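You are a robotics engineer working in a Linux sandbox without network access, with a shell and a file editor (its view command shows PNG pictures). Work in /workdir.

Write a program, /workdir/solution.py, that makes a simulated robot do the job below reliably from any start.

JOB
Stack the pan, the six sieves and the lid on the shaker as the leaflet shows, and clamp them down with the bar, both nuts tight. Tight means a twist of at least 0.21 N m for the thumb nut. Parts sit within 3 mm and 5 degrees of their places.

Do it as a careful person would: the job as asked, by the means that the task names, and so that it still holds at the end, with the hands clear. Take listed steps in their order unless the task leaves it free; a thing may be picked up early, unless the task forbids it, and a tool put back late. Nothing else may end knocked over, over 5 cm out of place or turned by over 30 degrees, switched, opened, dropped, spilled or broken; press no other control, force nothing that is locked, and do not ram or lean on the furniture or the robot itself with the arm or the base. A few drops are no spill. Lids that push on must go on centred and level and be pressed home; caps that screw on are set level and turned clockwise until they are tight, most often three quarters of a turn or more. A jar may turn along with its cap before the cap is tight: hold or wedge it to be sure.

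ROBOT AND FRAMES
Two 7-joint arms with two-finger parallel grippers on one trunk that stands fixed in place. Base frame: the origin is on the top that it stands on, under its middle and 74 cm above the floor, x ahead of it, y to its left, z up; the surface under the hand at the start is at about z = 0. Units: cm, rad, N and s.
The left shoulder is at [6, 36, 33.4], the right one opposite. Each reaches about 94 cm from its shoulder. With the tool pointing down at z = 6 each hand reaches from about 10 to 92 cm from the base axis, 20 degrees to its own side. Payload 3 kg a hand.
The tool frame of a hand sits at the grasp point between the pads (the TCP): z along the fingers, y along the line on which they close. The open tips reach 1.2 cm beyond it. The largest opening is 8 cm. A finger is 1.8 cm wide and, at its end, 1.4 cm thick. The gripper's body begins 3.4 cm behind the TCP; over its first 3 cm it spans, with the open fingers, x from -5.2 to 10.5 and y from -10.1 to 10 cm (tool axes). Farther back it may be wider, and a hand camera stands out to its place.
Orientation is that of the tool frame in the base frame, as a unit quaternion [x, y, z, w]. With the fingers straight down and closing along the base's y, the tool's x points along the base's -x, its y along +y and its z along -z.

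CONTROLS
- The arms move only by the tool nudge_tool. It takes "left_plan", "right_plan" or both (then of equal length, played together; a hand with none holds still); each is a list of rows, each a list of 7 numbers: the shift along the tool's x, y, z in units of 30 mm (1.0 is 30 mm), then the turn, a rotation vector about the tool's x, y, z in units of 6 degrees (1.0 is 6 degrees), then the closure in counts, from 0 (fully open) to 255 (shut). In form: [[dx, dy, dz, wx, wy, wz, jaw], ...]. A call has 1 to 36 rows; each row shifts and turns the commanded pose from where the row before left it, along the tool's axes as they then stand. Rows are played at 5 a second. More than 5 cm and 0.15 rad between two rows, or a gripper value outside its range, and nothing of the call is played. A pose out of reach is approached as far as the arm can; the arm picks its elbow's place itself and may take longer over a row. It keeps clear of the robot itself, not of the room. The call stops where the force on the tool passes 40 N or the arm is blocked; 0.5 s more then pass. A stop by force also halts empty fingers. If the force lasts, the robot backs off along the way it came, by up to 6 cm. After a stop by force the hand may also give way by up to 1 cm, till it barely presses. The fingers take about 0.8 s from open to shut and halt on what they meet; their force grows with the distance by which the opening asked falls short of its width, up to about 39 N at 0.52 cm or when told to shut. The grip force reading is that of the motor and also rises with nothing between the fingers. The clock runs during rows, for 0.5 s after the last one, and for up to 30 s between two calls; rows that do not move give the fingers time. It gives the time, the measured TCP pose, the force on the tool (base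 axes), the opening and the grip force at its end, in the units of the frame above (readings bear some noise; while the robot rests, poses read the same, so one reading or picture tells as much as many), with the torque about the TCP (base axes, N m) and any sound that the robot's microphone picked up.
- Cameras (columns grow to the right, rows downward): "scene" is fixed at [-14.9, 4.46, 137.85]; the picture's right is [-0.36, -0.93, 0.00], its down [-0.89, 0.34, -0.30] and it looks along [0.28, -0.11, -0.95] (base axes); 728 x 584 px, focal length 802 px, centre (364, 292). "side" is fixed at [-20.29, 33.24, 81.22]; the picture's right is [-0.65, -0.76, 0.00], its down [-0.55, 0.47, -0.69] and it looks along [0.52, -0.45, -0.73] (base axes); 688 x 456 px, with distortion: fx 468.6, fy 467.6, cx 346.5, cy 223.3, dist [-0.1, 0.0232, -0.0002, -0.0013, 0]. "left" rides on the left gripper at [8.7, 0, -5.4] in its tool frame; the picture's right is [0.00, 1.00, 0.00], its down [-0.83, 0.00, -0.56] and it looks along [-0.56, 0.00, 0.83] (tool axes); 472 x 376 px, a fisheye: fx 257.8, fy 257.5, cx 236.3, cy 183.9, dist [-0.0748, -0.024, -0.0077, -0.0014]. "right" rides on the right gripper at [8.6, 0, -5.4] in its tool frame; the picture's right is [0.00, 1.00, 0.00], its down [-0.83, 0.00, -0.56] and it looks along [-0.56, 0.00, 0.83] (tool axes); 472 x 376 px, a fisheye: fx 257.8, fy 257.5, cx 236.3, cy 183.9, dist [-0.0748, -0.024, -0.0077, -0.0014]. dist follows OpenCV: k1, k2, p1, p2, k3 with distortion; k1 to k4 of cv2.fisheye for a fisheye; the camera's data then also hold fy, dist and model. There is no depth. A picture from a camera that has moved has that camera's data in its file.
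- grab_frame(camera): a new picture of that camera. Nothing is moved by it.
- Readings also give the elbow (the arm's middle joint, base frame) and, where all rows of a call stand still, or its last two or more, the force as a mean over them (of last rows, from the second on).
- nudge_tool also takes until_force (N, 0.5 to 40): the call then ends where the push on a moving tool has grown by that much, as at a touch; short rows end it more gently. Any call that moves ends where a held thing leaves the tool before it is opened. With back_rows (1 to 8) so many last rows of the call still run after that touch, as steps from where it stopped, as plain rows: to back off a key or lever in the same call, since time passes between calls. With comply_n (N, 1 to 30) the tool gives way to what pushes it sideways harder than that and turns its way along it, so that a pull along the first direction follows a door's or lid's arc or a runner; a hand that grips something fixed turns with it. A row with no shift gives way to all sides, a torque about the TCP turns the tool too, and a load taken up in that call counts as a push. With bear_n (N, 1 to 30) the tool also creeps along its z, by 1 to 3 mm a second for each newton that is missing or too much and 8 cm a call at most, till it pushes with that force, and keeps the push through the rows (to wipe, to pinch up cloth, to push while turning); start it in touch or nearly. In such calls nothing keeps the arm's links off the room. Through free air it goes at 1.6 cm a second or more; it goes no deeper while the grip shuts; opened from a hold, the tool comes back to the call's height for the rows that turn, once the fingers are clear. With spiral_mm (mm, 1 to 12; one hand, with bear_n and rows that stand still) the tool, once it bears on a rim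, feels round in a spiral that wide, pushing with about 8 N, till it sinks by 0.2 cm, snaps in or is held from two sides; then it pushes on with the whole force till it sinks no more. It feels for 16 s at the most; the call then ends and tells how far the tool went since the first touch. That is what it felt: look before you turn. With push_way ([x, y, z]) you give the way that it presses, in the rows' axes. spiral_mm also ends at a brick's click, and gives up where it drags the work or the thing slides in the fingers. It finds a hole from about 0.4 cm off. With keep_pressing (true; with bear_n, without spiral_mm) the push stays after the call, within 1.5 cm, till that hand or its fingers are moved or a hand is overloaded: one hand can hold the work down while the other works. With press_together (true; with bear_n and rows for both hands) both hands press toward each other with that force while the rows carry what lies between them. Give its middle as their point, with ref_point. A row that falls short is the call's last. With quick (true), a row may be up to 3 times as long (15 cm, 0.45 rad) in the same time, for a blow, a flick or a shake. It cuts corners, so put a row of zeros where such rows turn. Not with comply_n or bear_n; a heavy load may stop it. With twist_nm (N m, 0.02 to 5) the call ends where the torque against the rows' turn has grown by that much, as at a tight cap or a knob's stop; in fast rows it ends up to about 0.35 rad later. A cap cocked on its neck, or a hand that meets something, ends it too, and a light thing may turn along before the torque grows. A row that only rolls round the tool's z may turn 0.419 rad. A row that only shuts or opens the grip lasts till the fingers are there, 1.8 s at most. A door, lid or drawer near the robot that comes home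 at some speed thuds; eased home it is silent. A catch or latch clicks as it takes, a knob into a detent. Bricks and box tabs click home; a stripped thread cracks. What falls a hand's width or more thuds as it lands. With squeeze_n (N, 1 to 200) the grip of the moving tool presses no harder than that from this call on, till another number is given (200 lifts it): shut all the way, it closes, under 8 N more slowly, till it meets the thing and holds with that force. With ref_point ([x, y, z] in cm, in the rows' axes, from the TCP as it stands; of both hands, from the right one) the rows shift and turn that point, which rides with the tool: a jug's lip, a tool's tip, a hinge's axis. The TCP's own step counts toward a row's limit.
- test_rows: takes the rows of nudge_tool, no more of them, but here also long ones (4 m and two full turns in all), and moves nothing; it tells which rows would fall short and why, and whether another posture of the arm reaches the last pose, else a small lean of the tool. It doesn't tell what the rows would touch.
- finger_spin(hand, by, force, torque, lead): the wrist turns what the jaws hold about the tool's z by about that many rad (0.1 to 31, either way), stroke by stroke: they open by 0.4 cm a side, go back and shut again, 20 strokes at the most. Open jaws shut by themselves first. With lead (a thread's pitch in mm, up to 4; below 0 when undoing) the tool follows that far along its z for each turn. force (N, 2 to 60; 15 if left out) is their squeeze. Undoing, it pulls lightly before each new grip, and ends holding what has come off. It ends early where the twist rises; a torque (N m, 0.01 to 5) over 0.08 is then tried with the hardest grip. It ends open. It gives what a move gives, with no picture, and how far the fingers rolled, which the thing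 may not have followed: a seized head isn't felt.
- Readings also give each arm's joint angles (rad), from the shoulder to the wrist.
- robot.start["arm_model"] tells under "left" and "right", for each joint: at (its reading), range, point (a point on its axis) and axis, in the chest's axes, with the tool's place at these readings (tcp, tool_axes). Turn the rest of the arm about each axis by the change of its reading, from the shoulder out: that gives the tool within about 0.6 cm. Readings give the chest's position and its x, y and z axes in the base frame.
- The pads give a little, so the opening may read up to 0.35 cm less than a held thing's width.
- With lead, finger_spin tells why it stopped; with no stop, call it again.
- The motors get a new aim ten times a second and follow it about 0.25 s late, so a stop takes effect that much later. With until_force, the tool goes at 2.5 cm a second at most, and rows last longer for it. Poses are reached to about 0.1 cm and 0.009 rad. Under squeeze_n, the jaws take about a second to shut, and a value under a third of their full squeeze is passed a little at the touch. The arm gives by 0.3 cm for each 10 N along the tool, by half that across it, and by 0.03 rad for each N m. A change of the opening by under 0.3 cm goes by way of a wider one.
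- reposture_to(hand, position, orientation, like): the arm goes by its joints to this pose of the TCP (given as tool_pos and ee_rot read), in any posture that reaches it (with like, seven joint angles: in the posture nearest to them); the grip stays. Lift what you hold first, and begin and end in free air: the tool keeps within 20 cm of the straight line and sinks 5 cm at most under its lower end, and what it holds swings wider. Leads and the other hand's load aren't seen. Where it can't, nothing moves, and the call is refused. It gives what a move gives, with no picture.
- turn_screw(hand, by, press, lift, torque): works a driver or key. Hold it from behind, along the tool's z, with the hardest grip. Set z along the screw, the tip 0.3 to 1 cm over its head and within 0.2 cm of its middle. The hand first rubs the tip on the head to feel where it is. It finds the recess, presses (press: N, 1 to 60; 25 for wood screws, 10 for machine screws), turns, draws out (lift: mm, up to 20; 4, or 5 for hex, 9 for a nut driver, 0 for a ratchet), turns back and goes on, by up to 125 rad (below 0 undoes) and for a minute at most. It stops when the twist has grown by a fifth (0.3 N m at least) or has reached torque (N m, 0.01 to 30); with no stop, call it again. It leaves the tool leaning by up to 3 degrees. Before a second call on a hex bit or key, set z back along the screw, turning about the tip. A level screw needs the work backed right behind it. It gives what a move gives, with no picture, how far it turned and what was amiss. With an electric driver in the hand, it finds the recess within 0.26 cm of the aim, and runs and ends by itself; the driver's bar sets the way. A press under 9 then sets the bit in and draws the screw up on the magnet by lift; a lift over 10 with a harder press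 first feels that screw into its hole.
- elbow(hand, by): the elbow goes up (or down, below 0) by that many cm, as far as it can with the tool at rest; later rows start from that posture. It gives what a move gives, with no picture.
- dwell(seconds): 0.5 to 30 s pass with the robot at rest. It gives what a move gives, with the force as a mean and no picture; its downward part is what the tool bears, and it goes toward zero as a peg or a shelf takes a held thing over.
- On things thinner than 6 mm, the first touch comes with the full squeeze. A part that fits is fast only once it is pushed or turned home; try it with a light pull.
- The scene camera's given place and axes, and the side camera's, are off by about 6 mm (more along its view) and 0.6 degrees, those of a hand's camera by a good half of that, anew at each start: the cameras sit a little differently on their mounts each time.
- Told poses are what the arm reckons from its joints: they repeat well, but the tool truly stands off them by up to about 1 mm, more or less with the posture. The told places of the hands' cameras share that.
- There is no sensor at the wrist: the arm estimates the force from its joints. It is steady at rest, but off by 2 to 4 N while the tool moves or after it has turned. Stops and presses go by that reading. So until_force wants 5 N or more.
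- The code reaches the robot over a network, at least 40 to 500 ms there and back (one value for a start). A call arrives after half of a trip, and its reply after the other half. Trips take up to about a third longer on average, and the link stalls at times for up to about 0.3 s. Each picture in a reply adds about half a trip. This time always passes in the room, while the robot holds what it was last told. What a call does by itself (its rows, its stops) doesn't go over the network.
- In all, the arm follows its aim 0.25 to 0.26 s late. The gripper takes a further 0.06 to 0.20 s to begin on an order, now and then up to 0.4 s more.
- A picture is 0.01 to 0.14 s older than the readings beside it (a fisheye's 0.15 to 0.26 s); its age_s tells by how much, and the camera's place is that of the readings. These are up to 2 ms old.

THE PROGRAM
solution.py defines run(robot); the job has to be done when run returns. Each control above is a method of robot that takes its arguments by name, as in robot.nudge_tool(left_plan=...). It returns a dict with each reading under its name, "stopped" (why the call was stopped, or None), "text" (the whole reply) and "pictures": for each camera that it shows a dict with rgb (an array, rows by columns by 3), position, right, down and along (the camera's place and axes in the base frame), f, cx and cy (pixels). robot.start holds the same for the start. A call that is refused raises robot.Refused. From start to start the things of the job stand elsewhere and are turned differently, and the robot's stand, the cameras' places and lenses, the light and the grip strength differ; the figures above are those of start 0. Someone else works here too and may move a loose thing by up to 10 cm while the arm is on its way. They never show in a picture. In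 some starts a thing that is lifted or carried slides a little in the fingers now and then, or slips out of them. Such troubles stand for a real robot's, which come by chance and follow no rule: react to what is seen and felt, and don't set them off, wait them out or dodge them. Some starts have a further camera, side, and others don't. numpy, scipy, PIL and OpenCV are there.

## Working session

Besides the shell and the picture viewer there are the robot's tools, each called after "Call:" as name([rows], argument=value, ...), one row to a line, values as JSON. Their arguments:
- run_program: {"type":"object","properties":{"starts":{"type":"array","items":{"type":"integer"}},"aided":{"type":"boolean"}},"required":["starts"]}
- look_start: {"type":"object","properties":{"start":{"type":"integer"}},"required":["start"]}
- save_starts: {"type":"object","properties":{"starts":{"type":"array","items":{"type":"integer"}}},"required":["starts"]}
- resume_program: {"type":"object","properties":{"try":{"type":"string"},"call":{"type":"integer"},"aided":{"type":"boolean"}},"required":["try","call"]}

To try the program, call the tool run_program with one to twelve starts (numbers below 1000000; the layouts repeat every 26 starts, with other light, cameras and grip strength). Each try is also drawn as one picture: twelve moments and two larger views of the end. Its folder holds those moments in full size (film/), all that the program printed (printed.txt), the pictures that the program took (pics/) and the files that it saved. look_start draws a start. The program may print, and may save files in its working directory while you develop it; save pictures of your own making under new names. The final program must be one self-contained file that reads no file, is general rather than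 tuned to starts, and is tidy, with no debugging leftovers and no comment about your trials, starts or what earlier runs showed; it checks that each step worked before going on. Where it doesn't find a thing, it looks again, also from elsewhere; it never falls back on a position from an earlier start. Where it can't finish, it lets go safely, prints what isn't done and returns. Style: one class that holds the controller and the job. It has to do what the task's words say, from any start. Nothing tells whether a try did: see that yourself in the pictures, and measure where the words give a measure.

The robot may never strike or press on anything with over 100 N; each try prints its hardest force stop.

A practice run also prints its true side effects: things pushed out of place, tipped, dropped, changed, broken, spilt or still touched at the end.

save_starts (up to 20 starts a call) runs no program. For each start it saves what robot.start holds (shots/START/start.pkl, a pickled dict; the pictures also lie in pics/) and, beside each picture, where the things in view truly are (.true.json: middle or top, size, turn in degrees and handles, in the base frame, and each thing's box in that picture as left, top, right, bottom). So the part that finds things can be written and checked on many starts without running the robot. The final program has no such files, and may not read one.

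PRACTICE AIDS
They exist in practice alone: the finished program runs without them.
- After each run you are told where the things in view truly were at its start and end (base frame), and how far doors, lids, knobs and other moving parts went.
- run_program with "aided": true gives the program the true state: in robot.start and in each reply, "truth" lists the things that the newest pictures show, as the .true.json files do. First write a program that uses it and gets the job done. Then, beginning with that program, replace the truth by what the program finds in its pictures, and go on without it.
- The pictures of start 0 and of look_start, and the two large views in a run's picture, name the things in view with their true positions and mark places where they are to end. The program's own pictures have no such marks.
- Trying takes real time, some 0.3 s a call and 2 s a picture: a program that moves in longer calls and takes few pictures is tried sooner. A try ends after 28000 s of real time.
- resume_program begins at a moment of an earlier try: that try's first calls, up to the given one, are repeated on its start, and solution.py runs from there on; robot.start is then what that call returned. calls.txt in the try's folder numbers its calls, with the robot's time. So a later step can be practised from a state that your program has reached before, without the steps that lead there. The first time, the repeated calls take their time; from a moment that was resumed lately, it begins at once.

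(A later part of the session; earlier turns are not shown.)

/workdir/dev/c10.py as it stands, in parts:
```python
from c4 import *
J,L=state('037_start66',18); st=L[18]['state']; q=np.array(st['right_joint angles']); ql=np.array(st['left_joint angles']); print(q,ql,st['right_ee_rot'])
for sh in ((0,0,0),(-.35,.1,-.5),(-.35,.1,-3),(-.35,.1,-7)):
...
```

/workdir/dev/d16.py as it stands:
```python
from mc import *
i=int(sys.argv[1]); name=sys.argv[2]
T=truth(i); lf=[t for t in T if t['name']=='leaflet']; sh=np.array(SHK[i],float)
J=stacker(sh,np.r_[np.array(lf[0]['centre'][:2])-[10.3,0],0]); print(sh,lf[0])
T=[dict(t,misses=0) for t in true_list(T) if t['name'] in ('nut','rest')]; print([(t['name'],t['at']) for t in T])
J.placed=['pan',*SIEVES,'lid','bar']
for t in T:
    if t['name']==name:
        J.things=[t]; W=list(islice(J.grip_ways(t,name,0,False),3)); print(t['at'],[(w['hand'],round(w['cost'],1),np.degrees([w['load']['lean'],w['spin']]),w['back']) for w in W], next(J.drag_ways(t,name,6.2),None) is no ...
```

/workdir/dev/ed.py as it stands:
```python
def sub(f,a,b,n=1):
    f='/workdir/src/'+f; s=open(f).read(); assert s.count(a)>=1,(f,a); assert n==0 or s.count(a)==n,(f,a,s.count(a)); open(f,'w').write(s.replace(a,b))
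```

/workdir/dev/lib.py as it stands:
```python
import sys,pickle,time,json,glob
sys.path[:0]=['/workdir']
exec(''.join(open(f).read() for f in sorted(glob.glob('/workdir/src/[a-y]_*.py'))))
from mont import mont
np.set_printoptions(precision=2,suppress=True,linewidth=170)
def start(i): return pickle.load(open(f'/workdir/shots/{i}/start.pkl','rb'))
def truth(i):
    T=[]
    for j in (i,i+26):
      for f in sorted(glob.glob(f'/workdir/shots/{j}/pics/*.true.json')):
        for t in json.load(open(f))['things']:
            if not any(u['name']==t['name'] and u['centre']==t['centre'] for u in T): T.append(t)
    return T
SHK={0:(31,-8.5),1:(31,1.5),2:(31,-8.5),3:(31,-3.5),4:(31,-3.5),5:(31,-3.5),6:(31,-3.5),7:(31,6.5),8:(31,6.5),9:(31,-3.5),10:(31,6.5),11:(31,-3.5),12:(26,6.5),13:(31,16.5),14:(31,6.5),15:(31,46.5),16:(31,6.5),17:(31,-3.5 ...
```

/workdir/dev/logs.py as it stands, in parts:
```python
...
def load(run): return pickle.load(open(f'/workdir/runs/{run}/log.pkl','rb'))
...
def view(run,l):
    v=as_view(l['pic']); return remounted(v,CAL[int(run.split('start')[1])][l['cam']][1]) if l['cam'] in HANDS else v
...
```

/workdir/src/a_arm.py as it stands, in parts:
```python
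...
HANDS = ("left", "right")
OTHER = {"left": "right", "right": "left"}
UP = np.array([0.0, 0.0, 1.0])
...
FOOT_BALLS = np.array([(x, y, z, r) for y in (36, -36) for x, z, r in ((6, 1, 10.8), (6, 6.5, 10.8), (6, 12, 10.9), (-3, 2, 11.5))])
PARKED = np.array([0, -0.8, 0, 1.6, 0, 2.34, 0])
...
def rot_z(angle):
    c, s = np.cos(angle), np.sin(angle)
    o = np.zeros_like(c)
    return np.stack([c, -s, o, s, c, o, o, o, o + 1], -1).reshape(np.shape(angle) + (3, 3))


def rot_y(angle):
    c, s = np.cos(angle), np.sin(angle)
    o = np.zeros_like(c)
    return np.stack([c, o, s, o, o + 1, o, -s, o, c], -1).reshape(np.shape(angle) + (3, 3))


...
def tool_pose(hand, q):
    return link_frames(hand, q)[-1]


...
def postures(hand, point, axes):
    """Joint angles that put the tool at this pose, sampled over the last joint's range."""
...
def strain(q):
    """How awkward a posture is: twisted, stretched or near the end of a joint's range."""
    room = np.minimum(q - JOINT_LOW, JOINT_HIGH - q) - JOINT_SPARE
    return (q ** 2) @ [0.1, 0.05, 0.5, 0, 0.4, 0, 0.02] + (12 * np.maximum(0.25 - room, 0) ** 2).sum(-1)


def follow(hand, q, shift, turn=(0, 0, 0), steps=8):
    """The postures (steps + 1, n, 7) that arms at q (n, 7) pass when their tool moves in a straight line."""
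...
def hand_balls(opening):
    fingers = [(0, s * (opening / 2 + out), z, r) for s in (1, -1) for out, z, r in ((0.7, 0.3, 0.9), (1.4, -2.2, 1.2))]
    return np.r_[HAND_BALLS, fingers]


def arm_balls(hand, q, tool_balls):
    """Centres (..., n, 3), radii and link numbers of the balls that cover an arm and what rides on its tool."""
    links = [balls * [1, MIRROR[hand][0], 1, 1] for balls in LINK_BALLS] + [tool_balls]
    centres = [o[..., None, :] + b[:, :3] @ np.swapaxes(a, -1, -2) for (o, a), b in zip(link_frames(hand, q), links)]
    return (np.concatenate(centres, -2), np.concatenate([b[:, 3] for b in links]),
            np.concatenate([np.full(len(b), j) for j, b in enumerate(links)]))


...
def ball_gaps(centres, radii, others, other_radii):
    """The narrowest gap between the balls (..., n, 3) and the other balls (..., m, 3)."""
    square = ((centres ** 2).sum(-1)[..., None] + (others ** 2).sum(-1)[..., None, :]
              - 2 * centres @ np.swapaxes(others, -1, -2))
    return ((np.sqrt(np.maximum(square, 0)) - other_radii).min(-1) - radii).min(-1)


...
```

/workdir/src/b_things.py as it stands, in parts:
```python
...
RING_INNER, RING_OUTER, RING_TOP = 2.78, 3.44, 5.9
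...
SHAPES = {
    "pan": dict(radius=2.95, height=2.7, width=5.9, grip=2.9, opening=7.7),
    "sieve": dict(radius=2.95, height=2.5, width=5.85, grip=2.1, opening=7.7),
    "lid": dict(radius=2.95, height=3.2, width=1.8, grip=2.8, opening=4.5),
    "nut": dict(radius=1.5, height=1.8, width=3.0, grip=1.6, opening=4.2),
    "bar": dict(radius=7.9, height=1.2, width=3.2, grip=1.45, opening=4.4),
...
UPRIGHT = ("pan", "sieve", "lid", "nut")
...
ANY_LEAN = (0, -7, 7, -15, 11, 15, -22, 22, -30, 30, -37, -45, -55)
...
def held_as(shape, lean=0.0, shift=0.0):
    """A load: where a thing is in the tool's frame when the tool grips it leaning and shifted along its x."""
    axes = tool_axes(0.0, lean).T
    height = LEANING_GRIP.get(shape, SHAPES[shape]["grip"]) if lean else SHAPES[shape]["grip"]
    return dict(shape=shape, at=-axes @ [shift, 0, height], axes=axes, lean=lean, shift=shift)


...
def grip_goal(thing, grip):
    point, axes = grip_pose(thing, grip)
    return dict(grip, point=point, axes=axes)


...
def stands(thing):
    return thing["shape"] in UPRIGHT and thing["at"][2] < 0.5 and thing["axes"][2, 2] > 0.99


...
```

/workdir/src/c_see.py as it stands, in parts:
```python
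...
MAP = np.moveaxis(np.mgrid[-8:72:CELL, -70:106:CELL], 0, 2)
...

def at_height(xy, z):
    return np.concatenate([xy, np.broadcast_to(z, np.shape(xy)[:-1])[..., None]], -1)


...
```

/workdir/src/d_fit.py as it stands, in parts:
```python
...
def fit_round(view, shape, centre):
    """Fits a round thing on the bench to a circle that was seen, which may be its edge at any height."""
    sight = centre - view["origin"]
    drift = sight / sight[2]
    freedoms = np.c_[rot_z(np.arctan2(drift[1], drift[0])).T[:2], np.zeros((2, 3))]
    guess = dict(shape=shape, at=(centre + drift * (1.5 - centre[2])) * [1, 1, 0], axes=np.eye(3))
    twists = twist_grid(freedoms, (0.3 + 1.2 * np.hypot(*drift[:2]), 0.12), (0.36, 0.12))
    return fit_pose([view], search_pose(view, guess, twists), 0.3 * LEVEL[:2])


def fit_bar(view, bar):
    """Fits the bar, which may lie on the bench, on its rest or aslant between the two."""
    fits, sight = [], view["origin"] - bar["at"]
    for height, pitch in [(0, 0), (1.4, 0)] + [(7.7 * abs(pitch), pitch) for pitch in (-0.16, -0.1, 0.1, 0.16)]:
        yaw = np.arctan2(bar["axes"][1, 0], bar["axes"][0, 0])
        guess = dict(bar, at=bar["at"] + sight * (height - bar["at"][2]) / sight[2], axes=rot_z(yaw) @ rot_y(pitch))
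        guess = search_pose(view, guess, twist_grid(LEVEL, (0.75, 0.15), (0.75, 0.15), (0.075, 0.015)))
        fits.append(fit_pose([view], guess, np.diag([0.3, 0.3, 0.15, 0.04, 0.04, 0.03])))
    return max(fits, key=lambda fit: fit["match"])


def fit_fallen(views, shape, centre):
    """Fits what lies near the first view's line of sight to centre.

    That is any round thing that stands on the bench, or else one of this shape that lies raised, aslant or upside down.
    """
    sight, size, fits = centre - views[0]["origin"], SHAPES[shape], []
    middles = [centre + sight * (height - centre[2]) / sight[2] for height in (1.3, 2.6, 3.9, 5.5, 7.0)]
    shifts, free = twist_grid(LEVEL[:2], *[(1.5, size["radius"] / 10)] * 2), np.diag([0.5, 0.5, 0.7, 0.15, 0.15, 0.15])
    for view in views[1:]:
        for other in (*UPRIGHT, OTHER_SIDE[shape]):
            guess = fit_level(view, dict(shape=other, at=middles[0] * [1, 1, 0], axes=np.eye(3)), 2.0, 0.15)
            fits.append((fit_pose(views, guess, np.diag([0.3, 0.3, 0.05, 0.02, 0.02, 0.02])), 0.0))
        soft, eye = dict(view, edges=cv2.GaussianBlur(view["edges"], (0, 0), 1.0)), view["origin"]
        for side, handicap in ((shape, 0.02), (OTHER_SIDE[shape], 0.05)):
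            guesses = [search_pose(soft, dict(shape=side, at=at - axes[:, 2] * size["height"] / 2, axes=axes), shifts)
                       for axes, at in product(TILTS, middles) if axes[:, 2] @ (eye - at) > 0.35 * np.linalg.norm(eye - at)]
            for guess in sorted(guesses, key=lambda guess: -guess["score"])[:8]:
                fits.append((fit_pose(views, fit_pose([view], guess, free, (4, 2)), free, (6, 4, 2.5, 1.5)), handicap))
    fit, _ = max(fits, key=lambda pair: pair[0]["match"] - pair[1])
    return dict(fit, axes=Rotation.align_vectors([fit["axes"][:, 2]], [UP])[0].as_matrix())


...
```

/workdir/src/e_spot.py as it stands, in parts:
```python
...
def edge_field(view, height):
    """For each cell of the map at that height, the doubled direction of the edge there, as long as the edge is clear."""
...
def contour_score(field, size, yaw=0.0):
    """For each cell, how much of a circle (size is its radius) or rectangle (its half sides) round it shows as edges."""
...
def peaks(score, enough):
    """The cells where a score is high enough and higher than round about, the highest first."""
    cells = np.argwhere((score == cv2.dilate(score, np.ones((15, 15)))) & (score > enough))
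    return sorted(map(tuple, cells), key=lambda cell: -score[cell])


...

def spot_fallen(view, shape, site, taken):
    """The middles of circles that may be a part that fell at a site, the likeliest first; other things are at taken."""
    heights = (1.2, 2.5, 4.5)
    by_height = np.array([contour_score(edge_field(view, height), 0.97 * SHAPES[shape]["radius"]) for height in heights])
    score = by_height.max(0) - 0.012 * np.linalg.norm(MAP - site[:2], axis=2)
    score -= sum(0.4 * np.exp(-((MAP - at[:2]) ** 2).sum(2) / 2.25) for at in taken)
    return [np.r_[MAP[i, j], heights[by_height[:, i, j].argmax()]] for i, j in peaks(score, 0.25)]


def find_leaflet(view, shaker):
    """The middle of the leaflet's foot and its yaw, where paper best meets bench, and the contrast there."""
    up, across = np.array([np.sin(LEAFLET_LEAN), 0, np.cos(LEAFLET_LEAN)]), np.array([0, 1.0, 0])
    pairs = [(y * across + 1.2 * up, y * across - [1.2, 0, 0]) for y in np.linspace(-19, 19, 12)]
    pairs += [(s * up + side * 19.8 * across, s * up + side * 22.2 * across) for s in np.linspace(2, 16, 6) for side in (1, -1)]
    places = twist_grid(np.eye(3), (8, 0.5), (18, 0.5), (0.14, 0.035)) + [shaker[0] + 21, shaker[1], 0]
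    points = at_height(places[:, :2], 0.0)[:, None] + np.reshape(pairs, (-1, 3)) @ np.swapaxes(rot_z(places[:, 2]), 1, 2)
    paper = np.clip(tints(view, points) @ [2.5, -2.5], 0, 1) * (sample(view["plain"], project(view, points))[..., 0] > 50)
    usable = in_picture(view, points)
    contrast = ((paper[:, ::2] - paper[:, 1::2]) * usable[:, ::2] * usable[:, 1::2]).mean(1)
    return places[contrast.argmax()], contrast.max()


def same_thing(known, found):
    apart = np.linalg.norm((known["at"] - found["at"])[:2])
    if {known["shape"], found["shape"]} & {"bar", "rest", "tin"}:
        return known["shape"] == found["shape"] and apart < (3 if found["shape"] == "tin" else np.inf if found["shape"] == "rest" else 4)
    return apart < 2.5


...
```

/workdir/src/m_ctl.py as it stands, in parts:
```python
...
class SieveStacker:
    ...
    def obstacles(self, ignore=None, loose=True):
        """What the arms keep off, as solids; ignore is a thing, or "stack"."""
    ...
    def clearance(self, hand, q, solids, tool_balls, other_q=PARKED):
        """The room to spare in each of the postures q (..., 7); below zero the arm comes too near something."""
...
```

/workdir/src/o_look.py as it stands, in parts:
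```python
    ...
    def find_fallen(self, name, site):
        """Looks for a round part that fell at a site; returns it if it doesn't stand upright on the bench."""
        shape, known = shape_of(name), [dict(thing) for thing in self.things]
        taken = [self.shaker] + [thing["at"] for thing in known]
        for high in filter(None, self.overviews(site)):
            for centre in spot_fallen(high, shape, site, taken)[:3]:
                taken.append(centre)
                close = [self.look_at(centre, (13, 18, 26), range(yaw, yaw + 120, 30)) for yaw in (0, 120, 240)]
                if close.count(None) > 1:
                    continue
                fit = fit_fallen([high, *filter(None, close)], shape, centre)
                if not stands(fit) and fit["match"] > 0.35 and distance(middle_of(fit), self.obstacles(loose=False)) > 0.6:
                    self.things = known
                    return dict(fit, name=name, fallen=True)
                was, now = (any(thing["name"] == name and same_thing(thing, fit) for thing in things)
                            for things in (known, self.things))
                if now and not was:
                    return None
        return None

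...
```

```bash
cd /workdir/dev; python - <<'E'
from ed import sub
s=open('/workdir/src/e_spot.py').read()
a=s.index('def spot_fallen'); b=s.index('def find_leaflet')
s=s[:a]+'''def spot_fallen(view, shape, site, taken):
    """The middles of circles that may be a part that fell at a site, the likeliest first; other things lie at taken."""
    heights, scores = (1.2, 2.5, 4.5), []
    for height in heights:
        score = contour_score(edge_field(view, height), 0.97 * SHAPES[shape]["radius"])
        score -= 0.012 * np.linalg.norm(MAP - site[:2], axis=2)
        scores.append(score - sum(0.4 * np.exp(-((MAP - on_sight(view, at, height)[:2]) ** 2).sum(2) / 2) for at in taken))
    return [np.r_[MAP[cell], heights[np.argmax([score[cell] for score in scores])]] for cell in peaks(np.max(scores, 0), 0.2)]


'''+s[b:]
open('/workdir/src/e_spot.py','w').write(s)
sub('c_see.py','''def at_height(xy, z):''','''def on_sight(view, point, height):
    """Where the line of sight to a point passes that height."""
    sight = point - view["origin"]
    return point + sight * (height - point[2]) / sight[2]


def at_height(xy, z):''')
sub('d_fit.py','''    sight, size, fits = centre - views[0]["origin"], SHAPES[shape], []
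    middles = [centre + sight * (height - centre[2]) / sight[2] for height in (1.3, 2.6, 3.9, 5.5, 7.0)]
''','''    size, fits = SHAPES[shape], []
    middles = [on_sight(views[0], centre, height) for height in (1.3, 2.6, 3.9, 5.5, 7.0)]
''')
sub('d_fit.py','''    fits, sight = [], view["origin"] - bar["at"]
    for height, pitch in [(0, 0), (1.4, 0)] + [(7.7 * abs(pitch), pitch) for pitch in (-0.16, -0.1, 0.1, 0.16)]:
        yaw = np.arctan2(bar["axes"][1, 0], bar["axes"][0, 0])
        guess = dict(bar, at=bar["at"] + sight * (height - bar["at"][2]) / sight[2], axes=rot_z(yaw) @ rot_y(pitch))
''','''    fits, yaw = [], np.arctan2(bar["axes"][1, 0], bar["axes"][0, 0])
    for height, pitch in [(0, 0), (1.4, 0)] + [(7.7 * abs(pitch), pitch) for pitch in (-0.16, -0.1, 0.1, 0.16)]:
        guess = dict(bar, at=on_sight(view, bar["at"], height), axes=rot_z(yaw) @ rot_y(pitch))
''')
sub('d_fit.py','''    sight = centre - view["origin"]
    drift = sight / sight[2]
''','''    drift = on_sight(view, centre, centre[2] + 1) - centre
''')
sub('d_fit.py','''at=(centre + drift * (1.5 - centre[2])) * [1, 1, 0]''','''at=on_sight(view, centre, 1.5) * [1, 1, 0]''')
sub('b_things.py','''    return thing["shape"] in UPRIGHT and thing["at"][2] < 0.5 and thing["axes"][2, 2] > 0.99
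''','''    """Whether a round thing stands upright with all of its rim on the bench."""
    rim = thing["at"][2] + SHAPES[thing["shape"]]["radius"] * np.hypot(*thing["axes"][:2, 2])
    return thing["shape"] in UPRIGHT and rim < 0.5
''')
sub('o_look.py','''        taken = [self.shaker] + [thing["at"] for thing in known]
''','''        taken = [np.r_[self.shaker[:2], RING_TOP]] + [thing["at"] + 2 * UP for thing in known]
''')
sub('o_look.py','taken)[:3]','taken)[:4]')
sub('o_look.py','fit["match"] > 0.35 and distance','fit["match"] > 0.39 and distance')
sub('o_look.py','any(thing["name"] == name and same_thing(thing, fit)','any(thing["name"] in (name, None) and same_thing(thing, fit)')
E
cat >> d16.py <<'E'
t=[t for t in T if t['name']==name][0]; J.things=[t]; S=J.obstacles(t); res=[]; tb=hand_balls(4.2)
for hand,lean,spin in product(HANDS,(*ANY_LEAN,37,45),range(0,360,10)):
    g=grip_goal(t,dict(load=held_as('nut',np.radians(lean)),spin=np.radians(spin),roll=0,floor=.05,opening=4.2)); q=postures(hand,g['point'],g['axes'])
    if not len(q): continue
    c,r,l=arm_balls(hand,q,tb); o,orr,ol=arm_balls(OTHER[hand],PARKED,hand_balls(8)); far,near=l>=5,l<2
    room=J.clearance(hand,q,S,tb); k=room.argmax()
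    res.append((room[k].round(2),hand,lean,spin,q[k],'other',ball_gaps(c,r,o,orr)[k].round(1),'self',ball_gaps(c[:,far],r[far],c[:,near],r[near])[k].round(1),'foot',ball_gaps(c[:,l>=3],r[l>=3],FOOT_BALLS[:,:3],FOOT_BALLS[:,3])[k].round(1),'strain',strain(q[k]).round(1)))
for h in HANDS:
    for r in sorted([r for r in res if r[1]==h],key=lambda r:-r[0])[:10]: print(*r)
E
python d16.py 0 nut; grep -n -B8 -A6 "leant" ../runs/038_start0/moves.txt | cut -c1-330
```

```text
[31.  -8.5] {'name': 'leaflet', 'centre': [61.9, -7.8, 13.3], 'size': [42.0, 19.3, 26.5], 'yaw': -91.0, 'tilt': 0, 'foot_top_z': [0.0, 26.5], 'box': [43, 106, 334, 296]}
[('nut', array([ 17.4, -30.1,   0. ])), ('nut', array([ 57.3, -34.3,   0. ])), ('rest', array([43., 15.,  0.]))]
[ 17.4 -30.1   0. ] [] False
[ 57.3 -34.3   0. ] [('right', np.float64(3.4), array([ 22., 100.]), array([ 0.,  0., 28.])), ('right', np.float64(3.4), array([ 22., 100.]), array([ 0.,  0., 28.])), ('right', np.float64(3.4), array([22., 90.]), array([ 0.,  0., 28.]))] True
0.14 left 30 230 [-2.29 -0.91 -2.6   1.88  0.23  0.19 -1.34] other 4.5 self 37.0 foot 0.2 strain 4.8
-0.03 left 30 180 [-2.3  -1.03 -2.59  1.53  0.02  0.86 -1.96] other 4.0 self 40.1 foot -0.0 strain 4.7
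-0.06 left 30 190 [ 0.91  0.96  0.46  1.61  0.21  0.74 -1.92] other 3.6 self 39.4 foot 0.3 strain 0.3
-0.13 left 30 200 [ 0.89  0.93  0.48  1.69  0.26  0.61 -1.81] other 3.6 self 38.7 foot 0.4 strain 0.3
-0.18 left 30 210 [ 0.89  0.91  0.49  1.76  0.31  0.47 -1.7 ] other 3.5 self 38.1 foot 0.4 strain 0.3
-0.19 left -55 0 [1.15 1.11 0.05 1.24 0.84 1.37 0.74] other 7.0 self 41.4 foot -0.1 strain 0.5
-0.27 left 30 240 [ 0.95  0.87  0.48  1.9   0.47  0.09 -1.34] other 3.3 self 36.6 foot -0.3 strain 0.4
-0.29 left 30 220 [-2.24 -0.89 -2.65  1.82  0.37  0.34 -1.6 ] other 3.3 self 37.5 foot 0.3 strain 5.3
-0.47 left 30 170 [ 0.82  1.09  0.61  1.43 -0.11  1.   -2.03] other 4.1 self 40.8 foot -0.5 strain 0.4
-0.55 left -55 350 [ 1.64  1.46 -0.96  0.99  1.64  1.95  0.6 ] other 5.4 self 42.2 foot -0.6 strain 2.7
0.14 right 30 190 [ 0.5   0.64 -0.26  2.62 -2.71 -0.47 -0.37] other 45.3 self 8.9 foot 0.3 strain 6.0
-0.03 right 30 180 [ 0.43  0.64 -0.3   2.65 -2.58 -0.47 -0.44] other 46.3 self 8.8 foot -0.0 strain 4.9
-0.19 right -55 0 [-0.14  0.4   0.3   2.86  0.06  0.85  0.13] other 45.7 self 7.0 foot -0.1 strain 0.4
-0.19 right -55 10 [ 2.01 -0.96 -2.2   2.77 -0.9   1.26  0.82] other 50.0 self 7.0 foot 0.1 strain 3.3
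-0.19 right -55 20 [-1.36  1.46  1.04  2.71 -1.21  1.79  1.  ] other 49.0 self 7.0 foot 0.1 strain 2.2
-0.47 right 30 170 [ 0.33  0.63 -0.31  2.68 -2.48 -0.47 -0.48] other 46.0 self 8.7 foot -0.5 strain 4.2
-0.55 right -55 350 [ 0.28  0.38 -0.08  2.86  0.43  0.88 -0.08] other 45.9 self 7.0 foot -0.6 strain 0.5
-0.58 right 22 210 [ 0.99  0.6  -0.68  2.78 -2.29 -0.39 -1.06] other 38.2 self 8.0 foot -0.6 strain 3.4
-0.62 right 22 170 [-2.64 -0.55  2.61  2.85 -2.1  -0.38 -0.91] other 46.6 self 7.7 foot -0.6 strain 9.0
-0.62 right 22 200 [ 0.89  0.6  -0.66  2.79 -2.24 -0.41 -1.02] other 40.2 self 8.0 foot -0.6 strain 3.4
196-!! OUT lid move 0 [ 46. -24.  31.] -> [-2.4  2.5  1.6] rel [ 12. -13.] tilt 0  36
197-FIND nut nut[ 17.5 -30.2] {} 0
198-120 repos l [47.63, 3.27, 52.11] w 6.99 F [-1.9, 0.6, -1.0] t252 dt4.6 dq0.05  
199-121 repos l [27.43, -30.19, 27.57] w 6.99 F [-1.5, 1.9, -1.1] t254 dt2.1 dq0.00  
200-122 repos l [17.5, -30.19, 17.66] w 6.99 F [-0.5, 0.1, 0.5] t256 dt2.0 dq0.01  
201-REACH run ('left', array([ 17.5 , -30.24,   1.6 ]), 'lean', 30, False, array([ 0.,  0., 16.]), np.float64(4.5)) cpu 0.2
202-123 PIC 36 left take
203-   note + [] - []
204:124 nudge l [17.53, -30.26, 14.08] w 4.21 F [-0.7, 0.4, -0.4] t260 dt4.6 stopped in row 3 (left hand): the arm was blocked; the commanded pose is now the measured  ["left hand out of reach, approached as far as the arm can: row 2 (row 2: the arm would meet the robot's body; short by 1.0 cm and 0.0 rad)", 'the left wrist lean
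205-!! LIMIT 124
206-!! STOP stopped in row 3 (left hand): the arm was blocked; the commanded pose is now the measured  124 nudge [17.53, -30.26, 14.08]
207:125 nudge l [17.48, -30.15, 17.55] w 4.21 F [-1.9, 0.7, -2.1] t261 dt1.1  ['the left wrist leant on something, up to 9 N']
208-TAKE nut False
209-!! NOTAKE nut
210-126 dwell r [19.72, -36.0, 73.35] w 3.3 F [2.5, 0.2, -2.7] t263 dt2.1  
211-127 PIC 37 left run
212-   note + [] - []
213-128 repos l [18.27, -28.29, 16.66] w 4.21 F [-3.3, 1.7, -1.6] t267 dt3.7 dq0.03  
```

```bash
cd /workdir/dev; grep -n -B4 -A3 "leant" ../runs/037_start66/moves.txt | cut -c1-200; grep "^124 " ../runs/038_start0/moves.txt; cat > d17.py <<'E'
from logs import *
def rep(h,q,oq):
    c,r,l=arm_balls(h,q,hand_balls(4.2)); o,orr,ol=arm_balls(OTHER[h],oq,hand_balls(8))
    D=np.linalg.norm(c[:,None]-o,axis=2)-r[:,None]-orr; idx=np.dstack(np.unravel_index(np.argsort(D,axis=None)[:3],D.shape))[0]
    F=np.linalg.norm(c[:,None]-FOOT_BALLS[:,:3],axis=2)-r[:,None]-FOOT_BALLS[:,3]; F[l<3]=99; i,j=np.unravel_index(F.argmin(),F.shape)
    print(tool_pose(h,q)[0],q,'foot',F.min().round(1),l[i],c[i])
    for i,j in idx: print('     ',D[i,j].round(1),'link',l[i],c[i],r[i],'other',ol[j],o[j],orr[j])
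L=load('038_start0'); s=L[36]['state']; q=np.array(s['left_joint angles']); oq=np.array(s['right_joint angles']); print(oq)
rep('left',q,oq); rep('left',follow('left',q[None],[0,0,-3.5])[-1,0],oq); rep('left',follow('left',q[None],[0,0,-16])[-1,0],oq)
L=load('037_start66')
for k,l in enumerate(L):
    if 66<l['call']<76:
        s=l['state']; print(k,l['call']); rep('right',np.array(s['right_joint angles']),np.array(s['left_joint angles']))
E
python d17.py
```

```text
109-68 nudge r [15.8, 26.82, 9.13] w 7.7 F [5.3, 4.9, -2.3] t160 dt4.3  
110-69 PIC 18 right examine
111-   note + [] - []
112-EXAMINE True purple[15.5 26.9] [15.47 26.95  0.  ] 
113:70 nudge r [15.3, 26.92, 9.24] w 7.7 F [4.9, 2.8, -3.1] t165 dt4.5 stopped in row 1 (right hand): the arm was blocked (hand on something outside); the comman ['the right wrist leant on something, 
114-!! STOP stopped in row 1 (right hand): the arm was blocked (hand on something outside); the comman 70 nudge [15.3, 26.92, 9.24]
115:71 nudge r [15.2, 26.92, 8.66] w 7.7 F [1.1, -0.4, 1.5] t166 dt1.5  ["right hand out of reach, approached as far as the arm can: row 2 (row 2: the arm would meet the robot's body; short by 0.4 cm 
116-!! LIMIT 71
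117:72 nudge r [15.23, 26.9, 8.84] w 7.7 F [-1.1, 1.6, 0.5] t168 dt1.4 stopped in row 1 (right hand): the arm was blocked (hand on something outside); the comman ['the right wrist leant on something, 
118-!! STOP stopped in row 1 (right hand): the arm was blocked (hand on something outside); the comman 72 nudge [15.23, 26.9, 8.84]
119:73 nudge r [15.17, 26.88, 8.92] w 7.7 F [-0.2, 0.1, 2.0] t169 dt1.3 stopped in row 2 (right hand): the arm was blocked; the commanded pose is now the measured ['the right wrist leant on something,
120-!! STOP stopped in row 2 (right hand): the arm was blocked; the commanded pose is now the measured 73 nudge [15.17, 26.88, 8.92]
121-TAKE purple False
122-!! NOTAKE purple
124 nudge l [17.53, -30.26, 14.08] w 4.21 F [-0.7, 0.4, -0.4] t260 dt4.6 stopped in row 3 (left hand): the arm was blocked; the commanded pose is now the measured  ["left hand out of reach, approached as far as the arm can: row 2 (row 2: the arm would meet the robot's body; short by 1.0 cm and 0.0 rad)", 'the left wrist leant on something, up to 59 N']
[ 0.01 -0.8   0.    1.6  -0.01  2.34  0.  ]
[ 17.63 -30.17  17.61] [ 0.55  0.67  0.85  1.98 -0.08  0.41 -0.99] foot 1.4 6 [ 15.38 -28.49  17.35]
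      4.1 link 4 [ 14.17 -16.01  36.52] 5.4 other 1 [  5.95 -29.    33.4 ] 6.2
      4.6 link 6 [ 14.8  -21.72  25.77] 3.0 other 1 [  5.95 -29.    33.4 ] 6.2
      5.1 link 6 [ 16.56 -20.85  28.89] 2.8 other 1 [  5.95 -29.    33.4 ] 6.2
[ 17.63 -30.17  14.11] [ 0.59  0.73  0.79  1.97 -0.1   0.36 -1.  ] foot 0.4 6 [ 15.38 -28.49  13.85]
      3.7 link 4 [ 14.15 -16.06  33.05] 5.4 other 1 [  5.95 -29.    33.4 ] 6.2
      5.4 link 6 [ 17.1  -30.03  21.16] 1.6 other 0 [  6.  -36.   19.4] 5.7
      5.8 link 6 [ 17.87 -30.67  21.16] 1.6 other 0 [  6.  -36.   19.4] 5.7
[ 17.63 -30.17   1.61] [ 0.72  0.98  0.64  1.88 -0.18  0.19 -1.04] foot 0.3 6 [ 15.38 -28.49   1.35]
      7.9 link 4 [ 13.95 -16.45  20.79] 5.4 other 1 [  5.95 -29.    33.4 ] 6.2
      9.0 link 6 [ 17.74 -29.26  10.39] 1.6 other 0 [  6.  -36.   19.4] 5.7
      9.3 link 6 [ 17.1  -30.03   8.66] 1.6 other 0 [  6.  -36.   19.4] 5.7
17 67
[15.79 26.86 30.1 ] [ 0.68  0.35  0.68  1.84  0.36  1.   -1.67] foot 9.9 6 [16.59 29.55 29.84]
      2.7 link 6 [15.42 26.45 37.14] 1.6 other 1 [ 5.98 29.   33.4 ] 6.2
      2.8 link 6 [15.76 27.39 37.14] 1.6 other 1 [ 5.98 29.   33.4 ] 6.2
      3.4 link 6 [14.7  24.28 29.83] 0.9 other 1 [ 5.98 29.   33.4 ] 6.2
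18 69
[15.78 26.8   9.07] [ 0.76  0.72  0.6   1.91  0.26  0.61 -1.76] foot 0.9 6 [16.59 29.48  8.81]
      2.0 link 4 [15.4  19.38 31.76] 5.4 other 1 [ 5.98 29.   33.4 ] 6.2
      6.2 link 6 [15.78 27.33 16.12] 1.6 other 0 [ 6.  36.  19.4] 5.7
      6.2 link 5 [18.62 17.31 29.58] 5.2 other 1 [ 5.98 29.   33.4 ] 6.2
```

```bash
cd /workdir; ls; cp -r src src_bak3; wc -l src/*.py; cat mk.sh; cat src/a_arm.py
```

```text
dev
mk.sh
mont.py
pics
runs
shots
solution.py
src
src_bak1
src_bak2
start0
truth.py
v
  187 src/a_arm.py
  147 src/b_things.py
  109 src/c_see.py
  214 src/d_fit.py
  149 src/e_spot.py
  220 src/m_ctl.py
  120 src/n_plan.py
  175 src/o_look.py
  314 src/p_job.py
 1635 total
#!/bin/bash
cd /workdir; cat src/[a-y]_*.py > solution.py
for f in "$@"; do cat dev/$f.py >> solution.py; done
python -c "import ast;ast.parse(open('/workdir/solution.py').read())"
"""Stack the pan, the six sieves and the lid on the shaker and clamp them down.

Lengths are in cm, angles in rad, places in the base frame unless a name says otherwise.
"""
from itertools import chain, islice, product

import cv2
import numpy as np
from scipy.optimize import least_squares
from scipy.sparse.csgraph import dijkstra
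from scipy.spatial.transform import Rotation

# ---------------------------------------------------------------- the arms

HANDS = ("left", "right")
OTHER = {"left": "right", "right": "left"}
UP = np.array([0.0, 0.0, 1.0])
SHOULDER = {"left": np.array([6.0, 36.0, 33.4]), "right": np.array([6.0, -36.0, 33.4])}
MIRROR = {"left": np.array([-1.0, 1, -1, 1, -1, 1, -1]), "right": np.ones(7)}
UPPER_ARM = np.array([8.25, 0.0, 31.6])
FOREARM = np.array([-8.25, 0.0, 38.4])
WRIST_TO_TCP = np.array([-8.8, 0.0, 20.7])
JOINT_LOW = np.array([-2.862, -1.728, -2.862, 0.62, -2.862, -0.576, -3.648])
JOINT_HIGH = np.array([2.862, 1.728, 2.862, 3.037, 2.862, 3.124, 2.077])
JOINT_SPARE = np.array([0.27, 0.27, 0.27, 0.1, 0.27, 0.2, 0.27])

# Balls (x, y, z, radius) that cover each link, in that link's frame, and the gap that each link keeps.
LINK_BALLS = [np.array(balls, float) for balls in (
    [(0, 0, -14, 5.7), (0, -3, -7, 5.9), (0, -7, 0, 6.2)],
    [(0, 7, 0, 6.2), (0, 0, 0, 5.7), (0, 3, 7, 5.9), (0, 0, 14, 5.7), (0, 0, 20, 5.6)],
    [(2, 1.5, 25, 5.8), (5, 4, 29, 5.8), (8.25, 5.5, 31.6, 6)],
    [(0, -5.5, 0, 6), (0, 0, 0, 5.6), (-4, -3.5, 4, 5.8), (-8.25, 0, 10, 5.6)],
    [(0, 0, -24, 5.6), (0, 1, -20, 5.4), (0, 5, -16, 4), (0, 7.5, -11, 3.6), (0, 8, -6, 4.2), (0, 8, 0, 5.4)],
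    [(0, -1.3, 0, 5.3), (0, 3.6, 0, 5.2), (-8.8, 0, -4, 4.6), (-8.8, 0, 0, 4.6), (-8.8, 0, 4, 4.5),
     (-4.4, -2.1, -3.6, 3.6), (-4.4, -2.1, 1.8, 3.6), (-4.4, 1.5, -3.6, 3.6), (-4.4, 1.5, 1.8, 3.6)])]
LINK_GAP = (0.0, 2.0, 3.5, 3.5, 2.0, 0.7, 0.6)
HAND_BALLS = np.array([(0, y, -5.2, 1.9) for y in np.linspace(-8.6, 8.6, 9)]
                      + [(0, y, -9.4, 3.0) for y in np.linspace(-7.6, 7.6, 5)]
                      + [(0, 0, -14, 4.5), (0, 6.8, -13, 2.8), (0, -6.8, -13, 2.8), (9, 0, -6.4, 1.9), (5.5, 0, -8.3, 1.6)]
                      + [(-3.7, y, z, 1.6) for y in (-0.5, 0.5) for z in (-6, -8)])
FOOT_BALLS = np.array([(x, y, z, r) for y in (36, -36) for x, z, r in ((6, 1, 10.8), (6, 6.5, 10.8), (6, 12, 10.9), (-3, 2, 11.5))])
PARKED = np.array([0, -0.8, 0, 1.6, 0, 2.34, 0])
# A finger's half width, its thickness and how far it reaches beyond the TCP.
FINGER = np.array([0.9, 1.4, 1.2])
FINGER_GAP, SELF_GAP, OTHER_GAP, ROUTE_GAP, ROUTE_FLOOR = 0.25, 1.5, 3.5, 1.5, 4.5


def rot_z(angle):
    c, s = np.cos(angle), np.sin(angle)
    o = np.zeros_like(c)
    return np.stack([c, -s, o, s, c, o, o, o, o + 1], -1).reshape(np.shape(angle) + (3, 3))


def rot_y(angle):
    c, s = np.cos(angle), np.sin(angle)
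    o = np.zeros_like(c)
    return np.stack([c, o, s, o, o + 1, o, -s, o, c], -1).reshape(np.shape(angle) + (3, 3))


def rot_vec(vector):
    return Rotation.from_rotvec(vector).as_matrix()


def turn_between(axes, goal):
    """The rotation vector, in base axes, that takes axes to goal."""
    return Rotation.from_matrix(goal @ np.swapaxes(axes, -1, -2)).as_rotvec()


def tool_axes(yaw, lean=0.0):
    """Fingers down and the camera looking along yaw; with lean the fingers point that way too."""
    return rot_z(yaw) @ rot_y(np.pi - lean)


def link_frames(hand, q):
    """Origin and axes of each link for joint angles q (..., 7); the last frame is the tool's."""
    q = np.asarray(q, float) * MIRROR[hand]
    origin, axes, frames = SHOULDER[hand] + 0 * q[..., :3], np.eye(3), []
    offsets = {3: UPPER_ARM, 4: FOREARM, 6: WRIST_TO_TCP}
    for j in range(7):
        if j in offsets:
            origin = origin + axes @ offsets[j]
        axes = axes @ (rot_y if j % 2 else rot_z)(q[..., j])
        frames.append((origin, axes))
    return frames


def tool_pose(hand, q):
    return link_frames(hand, q)[-1]


def within_limits(q, at_rest=False):
    """Whether the joints keep off their ends; a posture that the arm is sent to must keep farther off."""
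    spare = JOINT_SPARE if at_rest else JOINT_SPARE / 2
    return ((q > JOINT_LOW + spare) & (q < JOINT_HIGH - spare)).all(-1)


def postures(hand, point, axes):
    """Joint angles that put the tool at this pose, sampled over the last joint's range."""
    q7 = np.linspace(JOINT_LOW[6], JOINT_HIGH[6], 160) * MIRROR[hand][6]
    wrist_axes = axes @ rot_z(-q7)
    back = SHOULDER[hand] - point + wrist_axes @ WRIST_TO_TCP
    upper, fore = np.linalg.norm(UPPER_ARM), np.linalg.norm(FOREARM)
    bend = ((back ** 2).sum(1) - upper ** 2 - fore ** 2) / (2 * upper * fore)
    q4 = (np.arccos(np.clip(bend, -1, 1)) + np.arctan2(UPPER_ARM[0], UPPER_ARM[2])
          - np.arctan2(FOREARM[0], FOREARM[2]))
    back4 = -FOREARM - rot_y(-q4) @ UPPER_ARM
    back6 = np.einsum("nji,nj->ni", wrist_axes, back)
    swing = back4[:, 2] / np.hypot(back6[:, 0], back6[:, 2])
    found = []
    for wrist_side in (1, -1):
        q6 = wrist_side * np.arccos(np.clip(swing, -1, 1)) - np.arctan2(back6[:, 0], back6[:, 2])
        q6 = (q6 + 1.87) % (2 * np.pi) - 1.87
        back5 = np.einsum("nij,nj->ni", rot_y(q6), back6)
        q5 = np.arctan2(back4[:, 1], back4[:, 0]) - np.arctan2(back5[:, 1], back5[:, 0])
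        q5 = (q5 + np.pi) % (2 * np.pi) - np.pi
        m = wrist_axes @ rot_y(-q6) @ rot_z(-q5) @ rot_y(-q4)
        for s in (1, -1):
            q = np.stack([np.arctan2(s * m[:, 1, 2], s * m[:, 0, 2]), s * np.arccos(np.clip(m[:, 2, 2], -1, 1)),
                          np.arctan2(s * m[:, 2, 1], -s * m[:, 2, 0]), q4, q5, q6, q7], 1) * MIRROR[hand]
            found.append(q[(abs(bend) < 1) & (abs(swing) < 1) & within_limits(q)])
    return np.concatenate(found)


def strain(q):
    """How awkward a posture is: twisted, stretched or near the end of a joint's range."""
    room = np.minimum(q - JOINT_LOW, JOINT_HIGH - q) - JOINT_SPARE
    return (q ** 2) @ [0.1, 0.05, 0.5, 0, 0.4, 0, 0.02] + (12 * np.maximum(0.25 - room, 0) ** 2).sum(-1)


def follow(hand, q, shift, turn=(0, 0, 0), steps=8):
    """The postures (steps + 1, n, 7) that arms at q (n, 7) pass when their tool moves in a straight line."""
    path = [np.array(q, float)]
    start, start_axes = tool_pose(hand, path[0])
    for k in range(1, steps + 1):
        q = path[-1]
        goal, goal_axes = start + np.multiply(shift, k / steps), rot_vec(np.multiply(turn, k / steps)) @ start_axes
        for _ in range(2):
            frames = link_frames(hand, q)
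            tcp, axes = frames[-1]
            spin = np.stack([a[..., 1 if j % 2 else 2] * MIRROR[hand][j] for j, (_, a) in enumerate(frames)], 1)
            lever = tcp[:, None] - np.stack([o for o, _ in frames], 1)
            jacobian = np.concatenate([np.cross(spin, lever) / 100, spin], 2)
            error = np.concatenate([(goal - tcp) / 100, turn_between(axes, goal_axes)], 1)
            gram = np.swapaxes(jacobian, 1, 2) @ jacobian + 1e-6 * np.eye(6)
            q = q + (jacobian @ np.linalg.solve(gram, error[..., None]))[..., 0]
        path.append(q)


def hand_balls(opening):
    fingers = [(0, s * (opening / 2 + out), z, r) for s in (1, -1) for out, z, r in ((0.7, 0.3, 0.9), (1.4, -2.2, 1.2))]
    return np.r_[HAND_BALLS, fingers]


def arm_balls(hand, q, tool_balls):
    """Centres (..., n, 3), radii and link numbers of the balls that cover an arm and what rides on its tool."""
    links = [balls * [1, MIRROR[hand][0], 1, 1] for balls in LINK_BALLS] + [tool_balls]
    centres = [o[..., None, :] + b[:, :3] @ np.swapaxes(a, -1, -2) for (o, a), b in zip(link_frames(hand, q), links)]
    return (np.concatenate(centres, -2), np.concatenate([b[:, 3] for b in links]),
            np.concatenate([np.full(len(b), j) for j, b in enumerate(links)]))


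def solid(centre, half=(0, 0, 0), rounding=0.0, axes=np.eye(3)):
    """An obstacle: a box with rounded edges, which may shrink to a rod or a ball."""
    return np.r_[centre, half, rounding, np.ravel(axes)]


def distance(points, solids):
    """From each point (..., 3) to the nearest of the solids."""
    nearest = np.full(points.shape[:-1], np.inf)
    for s in solids:
        out = np.maximum(abs((points - s[:3]) @ s[7:].reshape(3, 3)) - s[3:6], 0)
        nearest = np.minimum(nearest, np.sqrt(np.einsum("...i,...i", out, out)) - s[6])
    return nearest


def ball_gaps(centres, radii, others, other_radii):
    """The narrowest gap between the balls (..., n, 3) and the other balls (..., m, 3)."""
    square = ((centres ** 2).sum(-1)[..., None] + (others ** 2).sum(-1)[..., None, :]
              - 2 * centres @ np.swapaxes(others, -1, -2))
    return ((np.sqrt(np.maximum(square, 0)) - other_radii).min(-1) - radii).min(-1)


def back_along(way, point, axes, length=np.inf):
    """The pose that lies so far back along a way from the pose at its end."""
    share = min(1.0, length / np.linalg.norm(way["back"]))
    return point + share * way["back"], rot_vec(share * way["turn"]) @ axes
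```

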